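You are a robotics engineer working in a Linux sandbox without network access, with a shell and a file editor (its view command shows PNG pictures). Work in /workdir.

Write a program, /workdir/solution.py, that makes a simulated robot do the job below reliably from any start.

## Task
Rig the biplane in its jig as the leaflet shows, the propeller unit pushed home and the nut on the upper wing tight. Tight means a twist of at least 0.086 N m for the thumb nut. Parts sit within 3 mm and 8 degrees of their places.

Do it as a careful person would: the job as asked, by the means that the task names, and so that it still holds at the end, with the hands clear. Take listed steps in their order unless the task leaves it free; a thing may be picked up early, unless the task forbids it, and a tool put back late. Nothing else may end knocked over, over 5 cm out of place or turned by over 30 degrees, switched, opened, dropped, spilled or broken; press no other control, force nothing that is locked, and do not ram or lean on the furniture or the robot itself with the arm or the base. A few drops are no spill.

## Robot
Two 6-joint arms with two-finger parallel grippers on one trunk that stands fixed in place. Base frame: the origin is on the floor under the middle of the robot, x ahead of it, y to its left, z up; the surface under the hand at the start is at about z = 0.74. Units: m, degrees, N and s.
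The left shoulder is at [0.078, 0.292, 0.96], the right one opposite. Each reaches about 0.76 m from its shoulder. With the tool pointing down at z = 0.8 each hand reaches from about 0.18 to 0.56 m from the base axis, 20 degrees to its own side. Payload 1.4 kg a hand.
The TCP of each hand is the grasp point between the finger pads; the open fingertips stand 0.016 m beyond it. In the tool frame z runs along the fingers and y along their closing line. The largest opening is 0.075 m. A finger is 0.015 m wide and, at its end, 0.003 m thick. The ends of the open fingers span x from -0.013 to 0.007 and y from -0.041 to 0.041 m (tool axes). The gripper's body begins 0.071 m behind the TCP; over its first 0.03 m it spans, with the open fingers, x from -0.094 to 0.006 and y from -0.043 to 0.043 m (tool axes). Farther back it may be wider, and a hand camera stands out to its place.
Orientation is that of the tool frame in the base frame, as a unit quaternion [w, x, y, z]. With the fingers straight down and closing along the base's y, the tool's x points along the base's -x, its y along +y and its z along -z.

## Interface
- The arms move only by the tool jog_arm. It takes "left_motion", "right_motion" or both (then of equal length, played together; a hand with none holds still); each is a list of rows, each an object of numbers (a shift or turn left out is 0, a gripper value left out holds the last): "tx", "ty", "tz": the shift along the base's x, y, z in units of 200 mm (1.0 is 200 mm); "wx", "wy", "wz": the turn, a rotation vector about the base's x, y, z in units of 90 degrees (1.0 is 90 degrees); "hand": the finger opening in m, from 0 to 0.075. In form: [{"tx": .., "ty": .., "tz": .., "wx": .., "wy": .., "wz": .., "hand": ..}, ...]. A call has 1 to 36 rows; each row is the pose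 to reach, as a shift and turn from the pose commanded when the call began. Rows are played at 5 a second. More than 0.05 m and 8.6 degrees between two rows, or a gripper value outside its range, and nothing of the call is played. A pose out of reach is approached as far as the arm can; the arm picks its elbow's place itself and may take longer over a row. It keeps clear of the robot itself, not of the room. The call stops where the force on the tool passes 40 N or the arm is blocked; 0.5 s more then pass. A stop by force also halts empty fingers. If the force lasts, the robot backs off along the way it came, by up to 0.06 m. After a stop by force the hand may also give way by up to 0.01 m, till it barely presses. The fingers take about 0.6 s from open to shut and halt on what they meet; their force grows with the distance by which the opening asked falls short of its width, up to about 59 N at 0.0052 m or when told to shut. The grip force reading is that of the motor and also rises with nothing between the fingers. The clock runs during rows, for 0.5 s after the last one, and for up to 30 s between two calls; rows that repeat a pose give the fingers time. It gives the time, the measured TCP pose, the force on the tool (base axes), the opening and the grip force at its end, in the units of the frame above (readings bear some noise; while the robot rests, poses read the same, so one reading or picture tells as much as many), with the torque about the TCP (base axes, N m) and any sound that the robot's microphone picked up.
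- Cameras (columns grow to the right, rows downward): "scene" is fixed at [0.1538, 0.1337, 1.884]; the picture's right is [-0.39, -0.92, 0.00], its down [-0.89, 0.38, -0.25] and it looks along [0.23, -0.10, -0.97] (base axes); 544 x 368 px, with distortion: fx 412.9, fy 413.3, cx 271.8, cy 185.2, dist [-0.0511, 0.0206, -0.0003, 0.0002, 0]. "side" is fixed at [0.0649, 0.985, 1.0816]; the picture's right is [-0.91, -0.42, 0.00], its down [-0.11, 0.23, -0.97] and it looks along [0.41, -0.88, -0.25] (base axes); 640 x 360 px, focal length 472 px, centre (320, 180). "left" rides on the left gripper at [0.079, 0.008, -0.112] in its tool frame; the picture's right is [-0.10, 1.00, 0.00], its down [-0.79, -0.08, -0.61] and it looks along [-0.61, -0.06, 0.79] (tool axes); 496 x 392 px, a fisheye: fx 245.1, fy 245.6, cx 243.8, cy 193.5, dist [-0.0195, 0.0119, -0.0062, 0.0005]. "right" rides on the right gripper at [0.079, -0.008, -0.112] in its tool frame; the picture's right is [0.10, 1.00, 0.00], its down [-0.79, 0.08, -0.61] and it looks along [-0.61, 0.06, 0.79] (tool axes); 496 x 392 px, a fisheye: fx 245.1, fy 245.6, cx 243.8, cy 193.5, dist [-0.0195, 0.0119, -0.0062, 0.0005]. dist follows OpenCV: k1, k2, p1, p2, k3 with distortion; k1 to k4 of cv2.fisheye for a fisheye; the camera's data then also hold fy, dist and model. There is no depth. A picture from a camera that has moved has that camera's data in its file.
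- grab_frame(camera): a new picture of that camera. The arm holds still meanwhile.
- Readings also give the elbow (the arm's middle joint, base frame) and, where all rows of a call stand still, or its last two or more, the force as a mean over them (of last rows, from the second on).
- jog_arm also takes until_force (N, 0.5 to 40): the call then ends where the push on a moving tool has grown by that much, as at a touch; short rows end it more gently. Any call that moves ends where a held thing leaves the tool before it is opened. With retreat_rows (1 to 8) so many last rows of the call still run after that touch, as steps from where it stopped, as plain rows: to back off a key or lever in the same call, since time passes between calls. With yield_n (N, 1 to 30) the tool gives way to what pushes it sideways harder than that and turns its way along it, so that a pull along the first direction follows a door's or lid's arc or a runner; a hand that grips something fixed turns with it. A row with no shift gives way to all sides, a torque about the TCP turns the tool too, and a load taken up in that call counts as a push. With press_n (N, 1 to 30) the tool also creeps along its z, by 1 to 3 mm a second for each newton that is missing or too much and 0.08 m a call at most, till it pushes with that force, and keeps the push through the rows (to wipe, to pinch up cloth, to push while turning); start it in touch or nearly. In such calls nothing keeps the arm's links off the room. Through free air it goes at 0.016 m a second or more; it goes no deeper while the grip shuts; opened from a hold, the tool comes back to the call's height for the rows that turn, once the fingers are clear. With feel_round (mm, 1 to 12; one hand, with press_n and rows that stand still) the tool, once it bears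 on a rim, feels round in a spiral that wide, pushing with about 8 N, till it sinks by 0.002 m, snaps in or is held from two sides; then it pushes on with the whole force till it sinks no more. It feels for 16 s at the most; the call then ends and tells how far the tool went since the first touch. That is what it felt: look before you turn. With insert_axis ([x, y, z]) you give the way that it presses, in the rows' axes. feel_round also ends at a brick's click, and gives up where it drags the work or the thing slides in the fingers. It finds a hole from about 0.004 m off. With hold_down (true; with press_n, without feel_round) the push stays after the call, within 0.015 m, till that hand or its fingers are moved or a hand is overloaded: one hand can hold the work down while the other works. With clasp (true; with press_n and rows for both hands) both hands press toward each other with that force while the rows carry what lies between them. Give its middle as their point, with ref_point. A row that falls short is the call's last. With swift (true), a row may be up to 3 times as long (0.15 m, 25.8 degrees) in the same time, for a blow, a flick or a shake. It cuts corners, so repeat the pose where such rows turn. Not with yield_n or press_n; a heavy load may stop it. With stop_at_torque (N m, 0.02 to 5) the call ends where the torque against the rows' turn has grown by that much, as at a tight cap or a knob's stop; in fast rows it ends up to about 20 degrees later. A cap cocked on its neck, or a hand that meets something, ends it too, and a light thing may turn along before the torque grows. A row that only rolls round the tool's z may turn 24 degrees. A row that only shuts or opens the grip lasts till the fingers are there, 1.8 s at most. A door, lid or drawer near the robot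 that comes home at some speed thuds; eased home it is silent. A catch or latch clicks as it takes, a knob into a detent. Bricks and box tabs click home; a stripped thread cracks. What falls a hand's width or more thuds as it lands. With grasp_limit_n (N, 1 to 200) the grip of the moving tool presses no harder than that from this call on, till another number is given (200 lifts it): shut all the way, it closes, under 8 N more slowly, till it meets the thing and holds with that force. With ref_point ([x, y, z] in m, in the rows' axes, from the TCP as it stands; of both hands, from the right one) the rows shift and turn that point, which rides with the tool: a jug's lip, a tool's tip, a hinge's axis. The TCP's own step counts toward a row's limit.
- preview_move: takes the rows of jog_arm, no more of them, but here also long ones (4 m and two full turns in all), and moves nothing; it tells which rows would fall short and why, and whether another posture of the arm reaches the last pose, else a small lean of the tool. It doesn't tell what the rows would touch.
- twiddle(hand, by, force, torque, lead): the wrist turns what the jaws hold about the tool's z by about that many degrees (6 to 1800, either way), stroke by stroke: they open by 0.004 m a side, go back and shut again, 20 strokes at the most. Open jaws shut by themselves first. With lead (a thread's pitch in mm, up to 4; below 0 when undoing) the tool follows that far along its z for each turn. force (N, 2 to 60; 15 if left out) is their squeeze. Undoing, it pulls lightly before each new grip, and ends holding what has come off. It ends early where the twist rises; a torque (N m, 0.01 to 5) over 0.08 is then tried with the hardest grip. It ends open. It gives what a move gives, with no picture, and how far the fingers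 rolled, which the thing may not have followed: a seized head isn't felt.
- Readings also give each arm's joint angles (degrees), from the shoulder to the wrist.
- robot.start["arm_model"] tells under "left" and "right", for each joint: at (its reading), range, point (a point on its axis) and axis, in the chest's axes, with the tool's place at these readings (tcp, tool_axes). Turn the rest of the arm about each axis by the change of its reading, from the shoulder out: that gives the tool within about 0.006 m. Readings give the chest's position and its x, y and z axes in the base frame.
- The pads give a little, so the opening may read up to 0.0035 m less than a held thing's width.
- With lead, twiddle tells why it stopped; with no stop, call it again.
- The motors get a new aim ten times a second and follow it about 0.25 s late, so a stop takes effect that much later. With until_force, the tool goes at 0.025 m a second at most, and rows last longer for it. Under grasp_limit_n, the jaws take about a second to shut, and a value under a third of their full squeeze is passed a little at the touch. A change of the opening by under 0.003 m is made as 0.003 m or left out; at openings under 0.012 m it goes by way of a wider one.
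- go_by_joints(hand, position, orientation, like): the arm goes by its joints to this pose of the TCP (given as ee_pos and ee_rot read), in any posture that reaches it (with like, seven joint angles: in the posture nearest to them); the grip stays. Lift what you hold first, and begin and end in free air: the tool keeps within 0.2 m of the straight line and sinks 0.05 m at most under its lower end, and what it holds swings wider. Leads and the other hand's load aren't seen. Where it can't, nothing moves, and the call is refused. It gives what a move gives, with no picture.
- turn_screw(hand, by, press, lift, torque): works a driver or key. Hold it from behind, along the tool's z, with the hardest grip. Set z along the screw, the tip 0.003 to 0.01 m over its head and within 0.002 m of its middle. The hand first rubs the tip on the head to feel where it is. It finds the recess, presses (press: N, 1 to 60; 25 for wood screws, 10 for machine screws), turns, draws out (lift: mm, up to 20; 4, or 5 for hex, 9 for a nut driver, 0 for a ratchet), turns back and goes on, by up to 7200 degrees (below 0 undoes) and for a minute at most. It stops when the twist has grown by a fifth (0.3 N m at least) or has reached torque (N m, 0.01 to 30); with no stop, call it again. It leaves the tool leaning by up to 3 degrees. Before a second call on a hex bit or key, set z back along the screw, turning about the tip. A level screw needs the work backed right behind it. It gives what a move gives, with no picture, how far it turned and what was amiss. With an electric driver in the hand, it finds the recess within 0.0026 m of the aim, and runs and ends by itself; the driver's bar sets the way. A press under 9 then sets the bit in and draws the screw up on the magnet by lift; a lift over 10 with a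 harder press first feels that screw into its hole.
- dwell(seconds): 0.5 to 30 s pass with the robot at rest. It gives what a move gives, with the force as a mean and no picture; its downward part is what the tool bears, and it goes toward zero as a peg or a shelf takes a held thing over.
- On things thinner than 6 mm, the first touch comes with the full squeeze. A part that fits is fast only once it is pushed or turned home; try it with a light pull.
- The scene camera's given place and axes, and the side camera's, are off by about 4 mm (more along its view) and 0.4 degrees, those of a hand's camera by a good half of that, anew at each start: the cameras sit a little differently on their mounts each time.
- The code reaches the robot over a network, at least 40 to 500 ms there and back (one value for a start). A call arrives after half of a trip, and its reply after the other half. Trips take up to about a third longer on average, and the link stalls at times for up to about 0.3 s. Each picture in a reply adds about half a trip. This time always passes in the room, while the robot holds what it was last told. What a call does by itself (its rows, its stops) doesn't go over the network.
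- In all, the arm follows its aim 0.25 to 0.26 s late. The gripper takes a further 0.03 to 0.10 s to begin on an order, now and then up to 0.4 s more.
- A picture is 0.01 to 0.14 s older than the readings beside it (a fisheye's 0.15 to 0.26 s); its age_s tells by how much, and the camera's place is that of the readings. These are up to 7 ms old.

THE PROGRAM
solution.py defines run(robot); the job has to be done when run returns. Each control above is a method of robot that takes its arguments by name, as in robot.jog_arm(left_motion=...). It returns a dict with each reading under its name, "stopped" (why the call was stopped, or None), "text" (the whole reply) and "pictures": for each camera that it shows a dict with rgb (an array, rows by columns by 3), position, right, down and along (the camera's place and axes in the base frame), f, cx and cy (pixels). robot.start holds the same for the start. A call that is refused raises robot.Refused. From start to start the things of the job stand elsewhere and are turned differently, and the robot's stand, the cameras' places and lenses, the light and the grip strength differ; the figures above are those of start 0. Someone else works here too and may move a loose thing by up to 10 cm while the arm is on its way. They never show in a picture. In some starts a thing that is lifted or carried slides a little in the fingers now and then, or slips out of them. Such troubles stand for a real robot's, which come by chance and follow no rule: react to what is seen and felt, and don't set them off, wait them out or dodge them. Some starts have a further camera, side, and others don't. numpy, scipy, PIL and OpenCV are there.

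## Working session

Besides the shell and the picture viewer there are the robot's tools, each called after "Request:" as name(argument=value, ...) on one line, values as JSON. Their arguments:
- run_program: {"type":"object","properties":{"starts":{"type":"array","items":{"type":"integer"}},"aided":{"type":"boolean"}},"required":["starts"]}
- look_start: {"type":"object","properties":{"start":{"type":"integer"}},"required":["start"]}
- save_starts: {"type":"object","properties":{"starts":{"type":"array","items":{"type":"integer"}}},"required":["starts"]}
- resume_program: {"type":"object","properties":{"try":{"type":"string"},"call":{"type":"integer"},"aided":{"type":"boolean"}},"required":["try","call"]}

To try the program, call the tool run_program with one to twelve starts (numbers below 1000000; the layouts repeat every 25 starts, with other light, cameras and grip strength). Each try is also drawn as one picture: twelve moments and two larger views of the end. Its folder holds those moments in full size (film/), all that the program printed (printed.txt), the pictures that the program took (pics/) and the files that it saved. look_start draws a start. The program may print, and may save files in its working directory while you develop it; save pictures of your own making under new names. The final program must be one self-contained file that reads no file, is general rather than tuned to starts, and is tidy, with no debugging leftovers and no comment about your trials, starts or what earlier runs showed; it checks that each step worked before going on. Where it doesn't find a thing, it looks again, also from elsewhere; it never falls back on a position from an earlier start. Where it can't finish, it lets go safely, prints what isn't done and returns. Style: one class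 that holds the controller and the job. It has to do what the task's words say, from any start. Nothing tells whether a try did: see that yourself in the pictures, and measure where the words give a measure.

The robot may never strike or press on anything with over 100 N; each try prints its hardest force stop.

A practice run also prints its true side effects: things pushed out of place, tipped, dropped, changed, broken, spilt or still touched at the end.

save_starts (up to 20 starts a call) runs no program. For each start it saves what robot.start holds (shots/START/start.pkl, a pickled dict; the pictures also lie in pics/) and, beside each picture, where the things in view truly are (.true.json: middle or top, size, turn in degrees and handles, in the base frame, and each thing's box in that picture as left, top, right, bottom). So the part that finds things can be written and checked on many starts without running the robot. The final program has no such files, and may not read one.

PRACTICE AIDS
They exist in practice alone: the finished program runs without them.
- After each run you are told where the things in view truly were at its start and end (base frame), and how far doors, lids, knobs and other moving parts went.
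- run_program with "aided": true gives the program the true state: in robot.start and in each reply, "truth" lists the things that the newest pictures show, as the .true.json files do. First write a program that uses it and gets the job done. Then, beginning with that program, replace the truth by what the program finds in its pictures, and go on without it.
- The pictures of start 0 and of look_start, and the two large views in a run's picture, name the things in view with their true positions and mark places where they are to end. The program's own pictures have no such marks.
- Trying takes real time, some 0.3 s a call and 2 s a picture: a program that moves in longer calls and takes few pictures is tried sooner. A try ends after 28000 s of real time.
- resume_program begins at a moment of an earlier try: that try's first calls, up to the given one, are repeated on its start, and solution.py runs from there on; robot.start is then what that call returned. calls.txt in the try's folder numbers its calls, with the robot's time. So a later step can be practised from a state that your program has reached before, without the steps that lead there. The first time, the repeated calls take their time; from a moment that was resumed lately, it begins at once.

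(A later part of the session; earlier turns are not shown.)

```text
truly, at the end (base frame, m): lower wing middle [0.515, -0.035, 0.79], turned -90.0 degrees; upper wing middle [0.527, 0.27, 0.757], turned -90.0 degrees; tailplane middle [0.631, -0.035, 0.814], turned -89.0 degrees; fuselage middle [0.553, -0.035, 0.802], turned -90.0 degrees; wing strut middle [0.512, 0.061, 0.815], turned -89.0 degrees; wing strut middle [0.51, -0.441, 0.746], turned 176.0 degrees; wing pylon middle [0.511, -0.035, 0.828], turned 91.0 degrees; tail fin middle [0.635, -0.034, 0.829], turned -90.0 degrees; propeller unit middle [0.446, -0.035, 0.8], turned -90.0 degrees; thumb nut middle [0.4, -0.434, 0.746], turned -160.0 degrees; mailing box lid flap middle [0.35, -0.581, 0.741], turned to 0.0 degrees (shut 90.0, open 0.0); mailing box left lid wing middle [0.241, -0.67, 0.741], turned to 0.0 degrees (shut 90.0, open 0.0); mailing box lid middle [0.35, -0.673, 0.741], turned to 0.0 degrees (shut 90.0, open 0.0)
truly, parts that move: mailing box lid flap turns from 90 (shut) to 0 (open) degrees: 0 at the start, 0 to 0 on the way, 0 at the end; mailing box left lid wing turns from 90 (shut) to 0 (open) degrees: 0 at the start, 0 to 0 on the way, 0 at the end; mailing box lid turns from 90 (shut) to 0 (open) degrees: 0 at the start, 0 to 0 on the way, 0 at the end; mailing box right lid wing turns from 90 (shut) to 0 (open) degrees: 0 at the start, 0 to 0 on the way, 0 at the end; mailing box left back ear turns from 90 (shut) to 0 (open) degrees: 0 at the start, 0 to 0 on the way, 0 at the end; mailing box back wall turns from 90 (shut) to 0 (open) degrees: -0 at the start, -0 to -0 on the way, -0 at the end; mailing box right back ear turns from 90 (shut) to 0 (open) degrees: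 0 at the start, 0 to 0 on the way, 0 at the end; pendant lamp rocker turns from -7 (shut) to 7 (open) degrees: 7 at the start, 7 to 7 on the way, 7 at the end
Not done: right strut not fitted, upper wing not fitted, nut not fitted, nut not tight, high - low < 0

start 345: the program ran to its end; ended at 1675 s after 845 calls; force stops 0; side effects: none; picture: runs/045_start345/film.png
truly, at the start (base frame, m): lower wing middle [0.395, 0.22, 0.76], turned -90.0 degrees; upper wing middle [0.477, 0.22, 0.757], turned -90.0 degrees; tailplane middle [0.557, 0.22, 0.756], turned -90.0 degrees; fuselage middle [0.421, -0.061, 0.778], turned 90.0 degrees; wing strut middle [0.537, -0.414, 0.775], turned -90.0 degrees; wing strut middle [0.537, -0.45, 0.775], turned -90.0 degrees; wing pylon middle [0.362, -0.129, 0.751], turned -18.0 degrees; tail fin middle [0.542, -0.486, 0.77], turned -90.0 degrees; propeller unit middle [0.411, -0.45, 0.771], turned -90.0 degrees; thumb nut middle [0.357, -0.173, 0.746], turned 4.0 degrees; mailing box lid flap middle [0.3, -0.631, 0.741], turned to 0.0 degrees (shut 90.0, open 0.0); mailing box left lid wing middle [0.191, -0.72, 0.741], turned to 0.0 degrees (shut 90.0, open 0.0); mailing box lid middle [0.3, -0.723, 0.741], turned to 0.0 degrees (shut 90.0, open 0.0); mailing box right lid wing middle [0.409, -0.72, 0.741], turned to 0.0 degrees (shut 90.0, open 0.0); mailing box left back ear middle [0.181, -0.82, 0.741], turned to 0.0 degrees (shut 90.0, open 0.0); mailing box back wall middle [0.3, -0.82, 0.741], turned to -0.0 degrees (shut 90.0, open 0.0)
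truly, at the end (base frame, m): lower wing middle [0.465, -0.085, 0.79], turned -90.0 degrees; upper wing middle [0.477, 0.22, 0.757], turned -90.0 degrees; tailplane middle [0.581, -0.085, 0.814], turned -90.0 degrees; fuselage middle [0.504, -0.085, 0.802], turned -90.0 degrees; wing strut middle [0.463, 0.011, 0.815], turned -89.0 degrees; wing strut middle [0.623, -0.314, 0.741], turned -45.0 degrees; wing pylon middle [0.462, -0.085, 0.828], turned -90.0 degrees; tail fin middle [0.586, -0.085, 0.829], turned -90.0 degrees; propeller unit middle [0.397, -0.085, 0.8], turned -90.0 degrees; thumb nut middle [0.357, -0.173, 0.746], turned 4.0 degrees; mailing box lid flap middle [0.3, -0.631, 0.741], turned to 0.0 degrees (shut 90.0, open 0.0); mailing box left lid wing middle [0.191, -0.72, 0.741], turned to 0.0 degrees (shut 90.0, open 0.0)
truly, parts that move: mailing box lid flap turns from 90 (shut) to 0 (open) degrees: 0 at the start, 0 to 0 on the way, 0 at the end; mailing box left lid wing turns from 90 (shut) to 0 (open) degrees: 0 at the start, 0 to 0 on the way, 0 at the end; mailing box lid turns from 90 (shut) to 0 (open) degrees: 0 at the start, 0 to 0 on the way, 0 at the end; mailing box right lid wing turns from 90 (shut) to 0 (open) degrees: 0 at the start, 0 to 0 on the way, 0 at the end; mailing box left back ear turns from 90 (shut) to 0 (open) degrees: 0 at the start, 0 to 0 on the way, 0 at the end; mailing box back wall turns from 90 (shut) to 0 (open) degrees: -0 at the start, -0 to -0 on the way, -0 at the end; mailing box right back ear turns from 90 (shut) to 0 (open) degrees: 0 at the start, 0 to 0 on the way, 0 at the end; pendant lamp rocker turns from -7 (shut) to 7 (open) degrees: 7 at the start, 7 to 7 on the way, 7 at the end
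Not done: right strut not fitted, upper wing not fitted, nut not fitted, nut not tight, high - low < 0

start 302: the program ran to its end; ended at 1412 s after 665 calls; force stops 0; side effects: none; picture: runs/045_start302/film.png
truly, at the start (base frame, m): lower wing middle [0.395, 0.22, 0.76], turned -90.0 degrees; upper wing middle [0.477, 0.22, 0.757], turned -90.0 degrees; tailplane middle [0.557, 0.22, 0.756], turned -90.0 degrees; fuselage middle [0.403, -0.335, 0.774], turned 88.0 degrees; wing strut middle [0.537, -0.414, 0.775], turned -90.0 degrees; wing strut middle [0.537, -0.45, 0.775], turned -90.0 degrees; wing pylon middle [0.638, -0.366, 0.751], turned -179.0 degrees; tail fin middle [0.542, -0.486, 0.77], turned -90.0 degrees; propeller unit middle [0.457, -0.452, 0.756], turned -92.0 degrees; thumb nut middle [0.365, -0.157, 0.746], turned 141.0 degrees; mailing box lid flap middle [0.3, -0.631, 0.741], turned to 0.0 degrees (shut 90.0, open 0.0); mailing box left lid wing middle [0.191, -0.721, 0.741], turned to 0.0 degrees (shut 90.0, open 0.0); mailing box lid middle [0.3, -0.723, 0.741], turned to 0.0 degrees (shut 90.0, open 0.0); mailing box right lid wing middle [0.409, -0.721, 0.741], turned to 0.0 degrees (shut 90.0, open 0.0); mailing box left back ear middle [0.181, -0.821, 0.741], turned to 0.0 degrees (shut 90.0, open 0.0); mailing box back wall middle [0.3, -0.82, 0.741], turned to -0.0 degrees (shut 90.0, open 0.0)
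truly, at the end (base frame, m): lower wing middle [0.465, -0.085, 0.79], turned -90.0 degrees; upper wing middle [0.477, 0.22, 0.757], turned -90.0 degrees; tailplane middle [0.58, -0.085, 0.814], turned -90.0 degrees; fuselage middle [0.503, -0.085, 0.802], turned -90.0 degrees; wing strut middle [0.462, 0.011, 0.815], turned -88.0 degrees; wing strut middle [0.594, -0.257, 0.741], turned 75.0 degrees; wing pylon middle [0.461, -0.085, 0.828], turned -90.0 degrees; tail fin middle [0.585, -0.085, 0.829], turned -90.0 degrees; propeller unit middle [0.396, -0.085, 0.8], turned -90.0 degrees; thumb nut middle [0.36, -0.228, 0.746], turned 144.0 degrees; mailing box lid flap middle [0.3, -0.631, 0.741], turned to 0.0 degrees (shut 90.0, open 0.0); mailing box left lid wing middle [0.191, -0.721, 0.741], turned to 0.0 degrees (shut 90.0, open 0.0)
truly, parts that move: mailing box lid flap turns from 90 (shut) to 0 (open) degrees: 0 at the start, 0 to 0 on the way, 0 at the end; mailing box left lid wing turns from 90 (shut) to 0 (open) degrees: 0 at the start, 0 to 0 on the way, 0 at the end; mailing box lid turns from 90 (shut) to 0 (open) degrees: 0 at the start, 0 to 0 on the way, 0 at the end; mailing box right lid wing turns from 90 (shut) to 0 (open) degrees: 0 at the start, 0 to 0 on the way, 0 at the end; mailing box left back ear turns from 90 (shut) to 0 (open) degrees: 0 at the start, 0 to 0 on the way, 0 at the end; mailing box back wall turns from 90 (shut) to 0 (open) degrees: -0 at the start, -0 to -0 on the way, -0 at the end; pendant lamp rocker turns from -7 (shut) to 7 (open) degrees: 7 at the start, 7 to 7 on the way, 7 at the end; ceiling lamp rocker turns from -7 (shut) to 7 (open) degrees: 7 at the start, 7 to 7 on the way, 7 at the end
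Not done: right strut not fitted, upper wing not fitted, nut not fitted, nut not tight, high - low < 0

start 307: the program ran to its end; ended at 1874 s after 898 calls; force stops 0; side effects: none; picture: runs/045_start307/film.png
truly, at the start (base frame, m): lower wing middle [0.345, 0.22, 0.76], turned -90.0 degrees; upper wing middle [0.427, 0.22, 0.757], turned -90.0 degrees; tailplane middle [0.507, 0.22, 0.756], turned -90.0 degrees; fuselage middle [0.476, -0.15, 0.789], turned 65.0 degrees; wing strut middle [0.487, -0.414, 0.775], turned -90.0 degrees; wing strut middle [0.487, -0.45, 0.775], turned -90.0 degrees; wing pylon middle [0.286, -0.194, 0.751], turned 170.0 degrees; tail fin middle [0.492, -0.486, 0.77], turned -90.0 degrees; propeller unit middle [0.356, -0.449, 0.771], turned -90.0 degrees; thumb nut middle [0.32, -0.317, 0.749], turned -86.0 degrees; biplane leaflet middle [0.672, -0.065, 0.885], turned -90.0 degrees
truly, at the end (base frame, m): lower wing middle [0.415, -0.085, 0.79], turned -90.0 degrees; upper wing middle [0.427, 0.22, 0.757], turned -90.0 degrees; tailplane middle [0.531, -0.085, 0.814], turned -91.0 degrees; fuselage middle [0.454, -0.085, 0.802], turned -90.0 degrees; wing strut middle [0.412, 0.01, 0.815], turned -89.0 degrees; wing strut middle [0.551, -0.322, 0.741], turned -109.0 degrees; wing pylon middle [0.412, -0.085, 0.828], turned 90.0 degrees; tail fin middle [0.536, -0.085, 0.829], turned -90.0 degrees; propeller unit middle [0.347, -0.085, 0.8], turned -90.0 degrees; thumb nut middle [0.32, -0.317, 0.749], turned -86.0 degrees; mailing box lid flap middle [0.25, -0.631, 0.741], turned to 0.0 degrees (shut 90.0, open 0.0); mailing box left lid wing middle [0.141, -0.721, 0.741], turned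 to 0.0 degrees (shut 90.0, open 0.0)
truly, parts that move: mailing box lid flap turns from 90 (shut) to 0 (open) degrees: 0 at the start, 0 to 0 on the way, 0 at the end; mailing box left lid wing turns from 90 (shut) to 0 (open) degrees: 0 at the start, 0 to 0 on the way, 0 at the end; mailing box lid turns from 90 (shut) to 0 (open) degrees: 0 at the start, 0 to 0 on the way, 0 at the end; mailing box right lid wing turns from 90 (shut) to 0 (open) degrees: 0 at the start, 0 to 0 on the way, 0 at the end; mailing box right back ear turns from 90 (shut) to 0 (open) degrees: 0 at the start, 0 to 0 on the way, 0 at the end; mailing box back wall turns from 90 (shut) to 0 (open) degrees: -0 at the start, -0 to -0 on the way, -0 at the end; ceiling lamp rocker turns from -7 (shut) to 7 (open) degrees: 7 at the start, 7 to 7 on the way, 7 at the end; pendant lamp rocker turns from -7 (shut) to 7 (open) degrees: 7 at the start, 7 to 7 on the way, 7 at the end
Not done: right strut not fitted, upper wing not fitted, nut not fitted, nut not tight, high - low < 0

start 311: the program ran to its end; ended at 1381 s after 553 calls; force stops 0; side effects: biplane body on the floor; biplane nose on the floor; picture: runs/045_start311/film.png
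truly, at the start (base frame, m): lower wing middle [0.345, 0.32, 0.76], turned -90.0 degrees; upper wing middle [0.427, 0.32, 0.757], turned -90.0 degrees; tailplane middle [0.507, 0.32, 0.756], turned -90.0 degrees; fuselage middle [0.398, -0.074, 0.778], turned -97.0 degrees; wing strut middle [0.487, -0.314, 0.775], turned -90.0 degrees; wing strut middle [0.487, -0.35, 0.775], turned -90.0 degrees; wing pylon middle [0.669, -0.249, 0.751], turned 47.0 degrees; tail fin middle [0.492, -0.386, 0.77], turned -90.0 degrees; propeller unit middle [0.355, -0.345, 0.771], turned -90.0 degrees; thumb nut middle [0.486, -0.269, 0.749], turned 7.0 degrees; mailing box lid flap middle [0.25, -0.531, 0.741], turned to 0.0 degrees (shut 90.0, open 0.0); mailing box lid middle [0.25, -0.623, 0.741], turned to 0.0 degrees (shut 90.0, open 0.0); mailing box right lid wing middle [0.359, -0.62, 0.741], turned to 0.0 degrees (shut 90.0, open 0.0); mailing box left lid wing middle [0.141, -0.62, 0.741], turned to 0.0 degrees (shut 90.0, open 0.0); mailing box back wall middle [0.25, -0.72, 0.741], turned to -0.0 degrees (shut 90.0, open 0.0); mailing box right back ear middle [0.369, -0.72, 0.741], turned to 0.0 degrees (shut 90.0, open 0.0)
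truly, at the end (base frame, m): lower wing middle [0.419, 0.015, 0.795], turned -91.0 degrees; upper wing middle [0.427, 0.32, 0.757], turned -90.0 degrees; tailplane middle [0.317, 0.431, 0.744], turned -64.0 degrees; fuselage middle [0.064, 0.492, 0.018], turned -104.0 degrees; wing strut middle [0.487, -0.314, 0.775], turned -90.0 degrees; wing strut middle [0.487, -0.35, 0.775], turned -90.0 degrees; wing pylon middle [0.392, -0.384, 0.756], turned -71.0 degrees; tail fin middle [0.334, 0.381, 0.753], turned 90.0 degrees; propeller unit middle [-0.008, 0.351, 0.011], turned 10.0 degrees; thumb nut middle [0.486, -0.269, 0.749], turned 7.0 degrees; mailing box lid flap middle [0.25, -0.531, 0.741], turned to 0.0 degrees (shut 90.0, open 0.0); mailing box left lid wing middle [0.141, -0.62, 0.741], turned to 0.0 degrees (shut 90.0, open 0.0); mailing box lid middle [0.25, -0.623, 0.741], turned to 0.0 degrees (shut 90.0, open 0.0); mailing box right lid wing middle [0.359, -0.62, 0.741], turned to 0.0 degrees (shut 90.0, open 0.0)
truly, parts that move: mailing box lid flap turns from 90 (shut) to 0 (open) degrees: 0 at the start, 0 to 0 on the way, 0 at the end; mailing box lid turns from 90 (shut) to 0 (open) degrees: 0 at the start, 0 to 0 on the way, 0 at the end; mailing box right lid wing turns from 90 (shut) to 0 (open) degrees: 0 at the start, 0 to 0 on the way, 0 at the end; mailing box left lid wing turns from 90 (shut) to 0 (open) degrees: 0 at the start, 0 to 0 on the way, 0 at the end; mailing box back wall turns from 90 (shut) to 0 (open) degrees: -0 at the start, -0 to -0 on the way, -0 at the end; mailing box right back ear turns from 90 (shut) to 0 (open) degrees: 0 at the start, 0 to 0 on the way, 0 at the end; mailing box left back ear turns from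 90 (shut) to 0 (open) degrees: 0 at the start, 0 to 0 on the way, 0 at the end; pendant lamp rocker turns from -7 (shut) to 7 (open) degrees: 7 at the start, 7 to 7 on the way, 7 at the end
Not done: lower wing not fitted, fuselage not fitted, tailplane not fitted, fin not fitted, propeller not fitted, pylon not fitted, left strut not fitted, right strut not fitted, upper wing not fitted, nut not fitted, nut not tight, there is no room to put the fuselage down

start 314: the program ran to its end; ended at 1607 s after 775 calls; force stops 0; side effects: none; picture: runs/045_start314/film.png
truly, at the start (base frame, m): lower wing middle [0.395, 0.27, 0.76], turned -90.0 degrees; upper wing middle [0.477, 0.27, 0.757], turned -90.0 degrees; tailplane middle [0.557, 0.27, 0.756], turned -90.0 degrees; fuselage middle [0.455, -0.122, 0.778], turned 98.0 degrees; wing strut middle [0.537, -0.364, 0.775], turned -90.0 degrees; wing strut middle [0.537, -0.4, 0.775], turned -90.0 degrees; wing pylon middle [0.721, -0.305, 0.751], turned -159.0 degrees; tail fin middle [0.542, -0.436, 0.77], turned -90.0 degrees; propeller unit middle [0.411, -0.4, 0.771], turned -90.0 degrees; thumb nut middle [0.445, -0.484, 0.749], turned 174.0 degrees; mailing box lid flap middle [0.3, -0.581, 0.741], turned to 0.0 degrees (shut 90.0, open 0.0); mailing box left lid wing middle [0.191, -0.671, 0.741], turned to 0.0 degrees (shut 90.0, open 0.0); mailing box lid middle [0.3, -0.673, 0.741], turned to 0.0 degrees (shut 90.0, open 0.0); mailing box right lid wing middle [0.409, -0.671, 0.741], turned to 0.0 degrees (shut 90.0, open 0.0); mailing box left back ear middle [0.181, -0.771, 0.741], turned to 0.0 degrees (shut 90.0, open 0.0); mailing box back wall middle [0.3, -0.77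, 0.741], turned to -0.0 degrees (shut 90.0, open 0.0)
truly, at the end (base frame, m): lower wing middle [0.465, -0.035, 0.79], turned -90.0 degrees; upper wing middle [0.477, 0.27, 0.757], turned -90.0 degrees; tailplane middle [0.58, -0.035, 0.814], turned -90.0 degrees; fuselage middle [0.503, -0.035, 0.802], turned -90.0 degrees; wing strut middle [0.464, 0.061, 0.815], turned -90.0 degrees; wing strut middle [0.622, -0.296, 0.741], turned -48.0 degrees; wing pylon middle [0.461, -0.035, 0.828], turned -91.0 degrees; tail fin middle [0.585, -0.035, 0.829], turned -90.0 degrees; propeller unit middle [0.396, -0.035, 0.8], turned -90.0 degrees; thumb nut middle [0.445, -0.484, 0.749], turned 174.0 degrees; mailing box lid flap middle [0.3, -0.581, 0.741], turned to 0.0 degrees (shut 90.0, open 0.0); mailing box left lid wing middle [0.191, -0.671, 0.741], turned to 0.0 degrees (shut 90.0, open 0.0); mailing box lid middle [0.3, -0.673, 0.741], turned to 0.0 degrees (shut 90.0, open 0.0)
truly, parts that move: mailing box lid flap turns from 90 (shut) to 0 (open) degrees: 0 at the start, 0 to 0 on the way, 0 at the end; mailing box left lid wing turns from 90 (shut) to 0 (open) degrees: 0 at the start, 0 to 0 on the way, 0 at the end; mailing box lid turns from 90 (shut) to 0 (open) degrees: 0 at the start, 0 to 0 on the way, 0 at the end; mailing box right lid wing turns from 90 (shut) to 0 (open) degrees: 0 at the start, 0 to 0 on the way, 0 at the end; mailing box left back ear turns from 90 (shut) to 0 (open) degrees: 0 at the start, 0 to 0 on the way, 0 at the end; mailing box back wall turns from 90 (shut) to 0 (open) degrees: -0 at the start, -0 to -0 on the way, -0 at the end; mailing box right back ear turns from 90 (shut) to 0 (open) degrees: 0 at the start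, 0 to 0 on the way, 0 at the end; mailing box right side turns from 90 (shut) to 0 (open) degrees: 0 at the start, 0 to 0 on the way, 0 at the end
Not done: right strut not fitted, upper wing not fitted, nut not fitted, nut not tight, high - low < 0
```

```bash
cd /workdir; for s in 325 303 305 341 345 302 307 314; do echo "== $s"; grep -n -E "MARK|TROUBLE|STOP|plan|guard|Trace|File|Error" runs/045_start$s/log.txt | tail -14 | cut -c1-220; done
```

```text
== 325
991:  File "solution.py", line 2384, in work
994:  File "solution.py", line 2370, in carry_on
997:  File "solution.py", line 2304, in mount
1000:  File "solution.py", line 2285, in fit_in
1001:    retreat = self.guard(other, name) if len(seat.seesaw) and not self.arms[other].load else None
1003:  File "solution.py", line 1846, in guard
1006:  File "solution.py", line 1830, in stops
1009:  File "numpy/random/_generator.pyx", line 1112, in numpy.random._generator.Generator.uniform
1010:  File "numpy/random/_common.pyx", line 619, in numpy.random._common.cont
1011:  File "numpy/random/_common.pyx", line 524, in numpy.random._common.cont_broadcast_2
1012:  File "numpy/random/_common.pyx", line 387, in numpy.random._common.check_array_constraint
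1013:ValueError: high - low < 0
1015:[894] MARK trouble clock 1855.3 cpu 262 19:26:42
1026:[909] MARK end clock 1903.2 cpu 264 19:27:20
== 303
710:  File "solution.py", line 2384, in work
713:  File "solution.py", line 2370, in carry_on
716:  File "solution.py", line 2304, in mount
719:  File "solution.py", line 2285, in fit_in
720:    retreat = self.guard(other, name) if len(seat.seesaw) and not self.arms[other].load else None
722:  File "solution.py", line 1846, in guard
725:  File "solution.py", line 1830, in stops
728:  File "numpy/random/_generator.pyx", line 1112, in numpy.random._generator.Generator.uniform
729:  File "numpy/random/_common.pyx", line 619, in numpy.random._common.cont
730:  File "numpy/random/_common.pyx", line 524, in numpy.random._common.cont_broadcast_2
731:  File "numpy/random/_common.pyx", line 387, in numpy.random._common.check_array_constraint
732:ValueError: high - low < 0
734:[684] MARK trouble clock 1458.1 cpu 199 19:19:10
741:[694] MARK end clock 1496.3 cpu 202 19:19:45
== 305
703:  File "solution.py", line 2384, in work
706:  File "solution.py", line 2370, in carry_on
709:  File "solution.py", line 2304, in mount
712:  File "solution.py", line 2285, in fit_in
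713:    retreat = self.guard(other, name) if len(seat.seesaw) and not self.arms[other].load else None
715:  File "solution.py", line 1846, in guard
718:  File "solution.py", line 1830, in stops
721:  File "numpy/random/_generator.pyx", line 1112, in numpy.random._generator.Generator.uniform
722:  File "numpy/random/_common.pyx", line 619, in numpy.random._common.cont
723:  File "numpy/random/_common.pyx", line 524, in numpy.random._common.cont_broadcast_2
724:  File "numpy/random/_common.pyx", line 387, in numpy.random._common.check_array_constraint
725:ValueError: high - low < 0
727:[647] MARK trouble clock 1396.4 cpu 203 19:17:35
733:[656] MARK end clock 1433.3 cpu 205 19:18:18
== 341
695:  File "solution.py", line 2384, in work
698:  File "solution.py", line 2370, in carry_on
701:  File "solution.py", line 2304, in mount
704:  File "solution.py", line 2285, in fit_in
705:    retreat = self.guard(other, name) if len(seat.seesaw) and not self.arms[other].load else None
707:  File "solution.py", line 1846, in guard
710:  File "solution.py", line 1830, in stops
713:  File "numpy/random/_generator.pyx", line 1112, in numpy.random._generator.Generator.uniform
714:  File "numpy/random/_common.pyx", line 619, in numpy.random._common.cont
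715:  File "numpy/random/_common.pyx", line 524, in numpy.random._common.cont_broadcast_2
716:  File "numpy/random/_common.pyx", line 387, in numpy.random._common.check_array_constraint
717:ValueError: high - low < 0
719:[669] MARK trouble clock 1420.0 cpu 193 19:18:32
725:[680] MARK end clock 1460.0 cpu 194 19:19:15
== 345
891:  File "solution.py", line 2384, in work
894:  File "solution.py", line 2370, in carry_on
897:  File "solution.py", line 2304, in mount
900:  File "solution.py", line 2285, in fit_in
901:    retreat = self.guard(other, name) if len(seat.seesaw) and not self.arms[other].load else None
903:  File "solution.py", line 1846, in guard
906:  File "solution.py", line 1830, in stops
909:  File "numpy/random/_generator.pyx", line 1112, in numpy.random._generator.Generator.uniform
910:  File "numpy/random/_common.pyx", line 619, in numpy.random._common.cont
911:  File "numpy/random/_common.pyx", line 524, in numpy.random._common.cont_broadcast_2
912:  File "numpy/random/_common.pyx", line 387, in numpy.random._common.check_array_constraint
913:ValueError: high - low < 0
915:[835] MARK trouble clock 1643.7 cpu 254 19:24:14
922:[845] MARK end clock 1675.0 cpu 255 19:24:39
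== 302
691:  File "solution.py", line 2384, in work
694:  File "solution.py", line 2370, in carry_on
697:  File "solution.py", line 2304, in mount
700:  File "solution.py", line 2285, in fit_in
701:    retreat = self.guard(other, name) if len(seat.seesaw) and not self.arms[other].load else None
703:  File "solution.py", line 1846, in guard
706:  File "solution.py", line 1830, in stops
709:  File "numpy/random/_generator.pyx", line 1112, in numpy.random._generator.Generator.uniform
710:  File "numpy/random/_common.pyx", line 619, in numpy.random._common.cont
711:  File "numpy/random/_common.pyx", line 524, in numpy.random._common.cont_broadcast_2
712:  File "numpy/random/_common.pyx", line 387, in numpy.random._common.check_array_constraint
713:ValueError: high - low < 0
715:[655] MARK trouble clock 1380.8 cpu 198 19:18:23
722:[665] MARK end clock 1411.9 cpu 199 19:19:00
== 307
930:  File "solution.py", line 2384, in work
933:  File "solution.py", line 2370, in carry_on
936:  File "solution.py", line 2304, in mount
939:  File "solution.py", line 2285, in fit_in
940:    retreat = self.guard(other, name) if len(seat.seesaw) and not self.arms[other].load else None
942:  File "solution.py", line 1846, in guard
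945:  File "solution.py", line 1830, in stops
948:  File "numpy/random/_generator.pyx", line 1112, in numpy.random._generator.Generator.uniform
949:  File "numpy/random/_common.pyx", line 619, in numpy.random._common.cont
950:  File "numpy/random/_common.pyx", line 524, in numpy.random._common.cont_broadcast_2
951:  File "numpy/random/_common.pyx", line 387, in numpy.random._common.check_array_constraint
952:ValueError: high - low < 0
954:[888] MARK trouble clock 1841.6 cpu 266 19:27:30
961:[898] MARK end clock 1873.8 cpu 268 19:27:54
== 314
807:  File "solution.py", line 2384, in work
810:  File "solution.py", line 2370, in carry_on
813:  File "solution.py", line 2304, in mount
816:  File "solution.py", line 2285, in fit_in
817:    retreat = self.guard(other, name) if len(seat.seesaw) and not self.arms[other].load else None
819:  File "solution.py", line 1846, in guard
822:  File "solution.py", line 1830, in stops
825:  File "numpy/random/_generator.pyx", line 1112, in numpy.random._generator.Generator.uniform
826:  File "numpy/random/_common.pyx", line 619, in numpy.random._common.cont
827:  File "numpy/random/_common.pyx", line 524, in numpy.random._common.cont_broadcast_2
828:  File "numpy/random/_common.pyx", line 387, in numpy.random._common.check_array_constraint
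829:ValueError: high - low < 0
831:[766] MARK trouble clock 1575.6 cpu 226 19:22:25
837:[775] MARK end clock 1606.8 cpu 228 19:22:58
```

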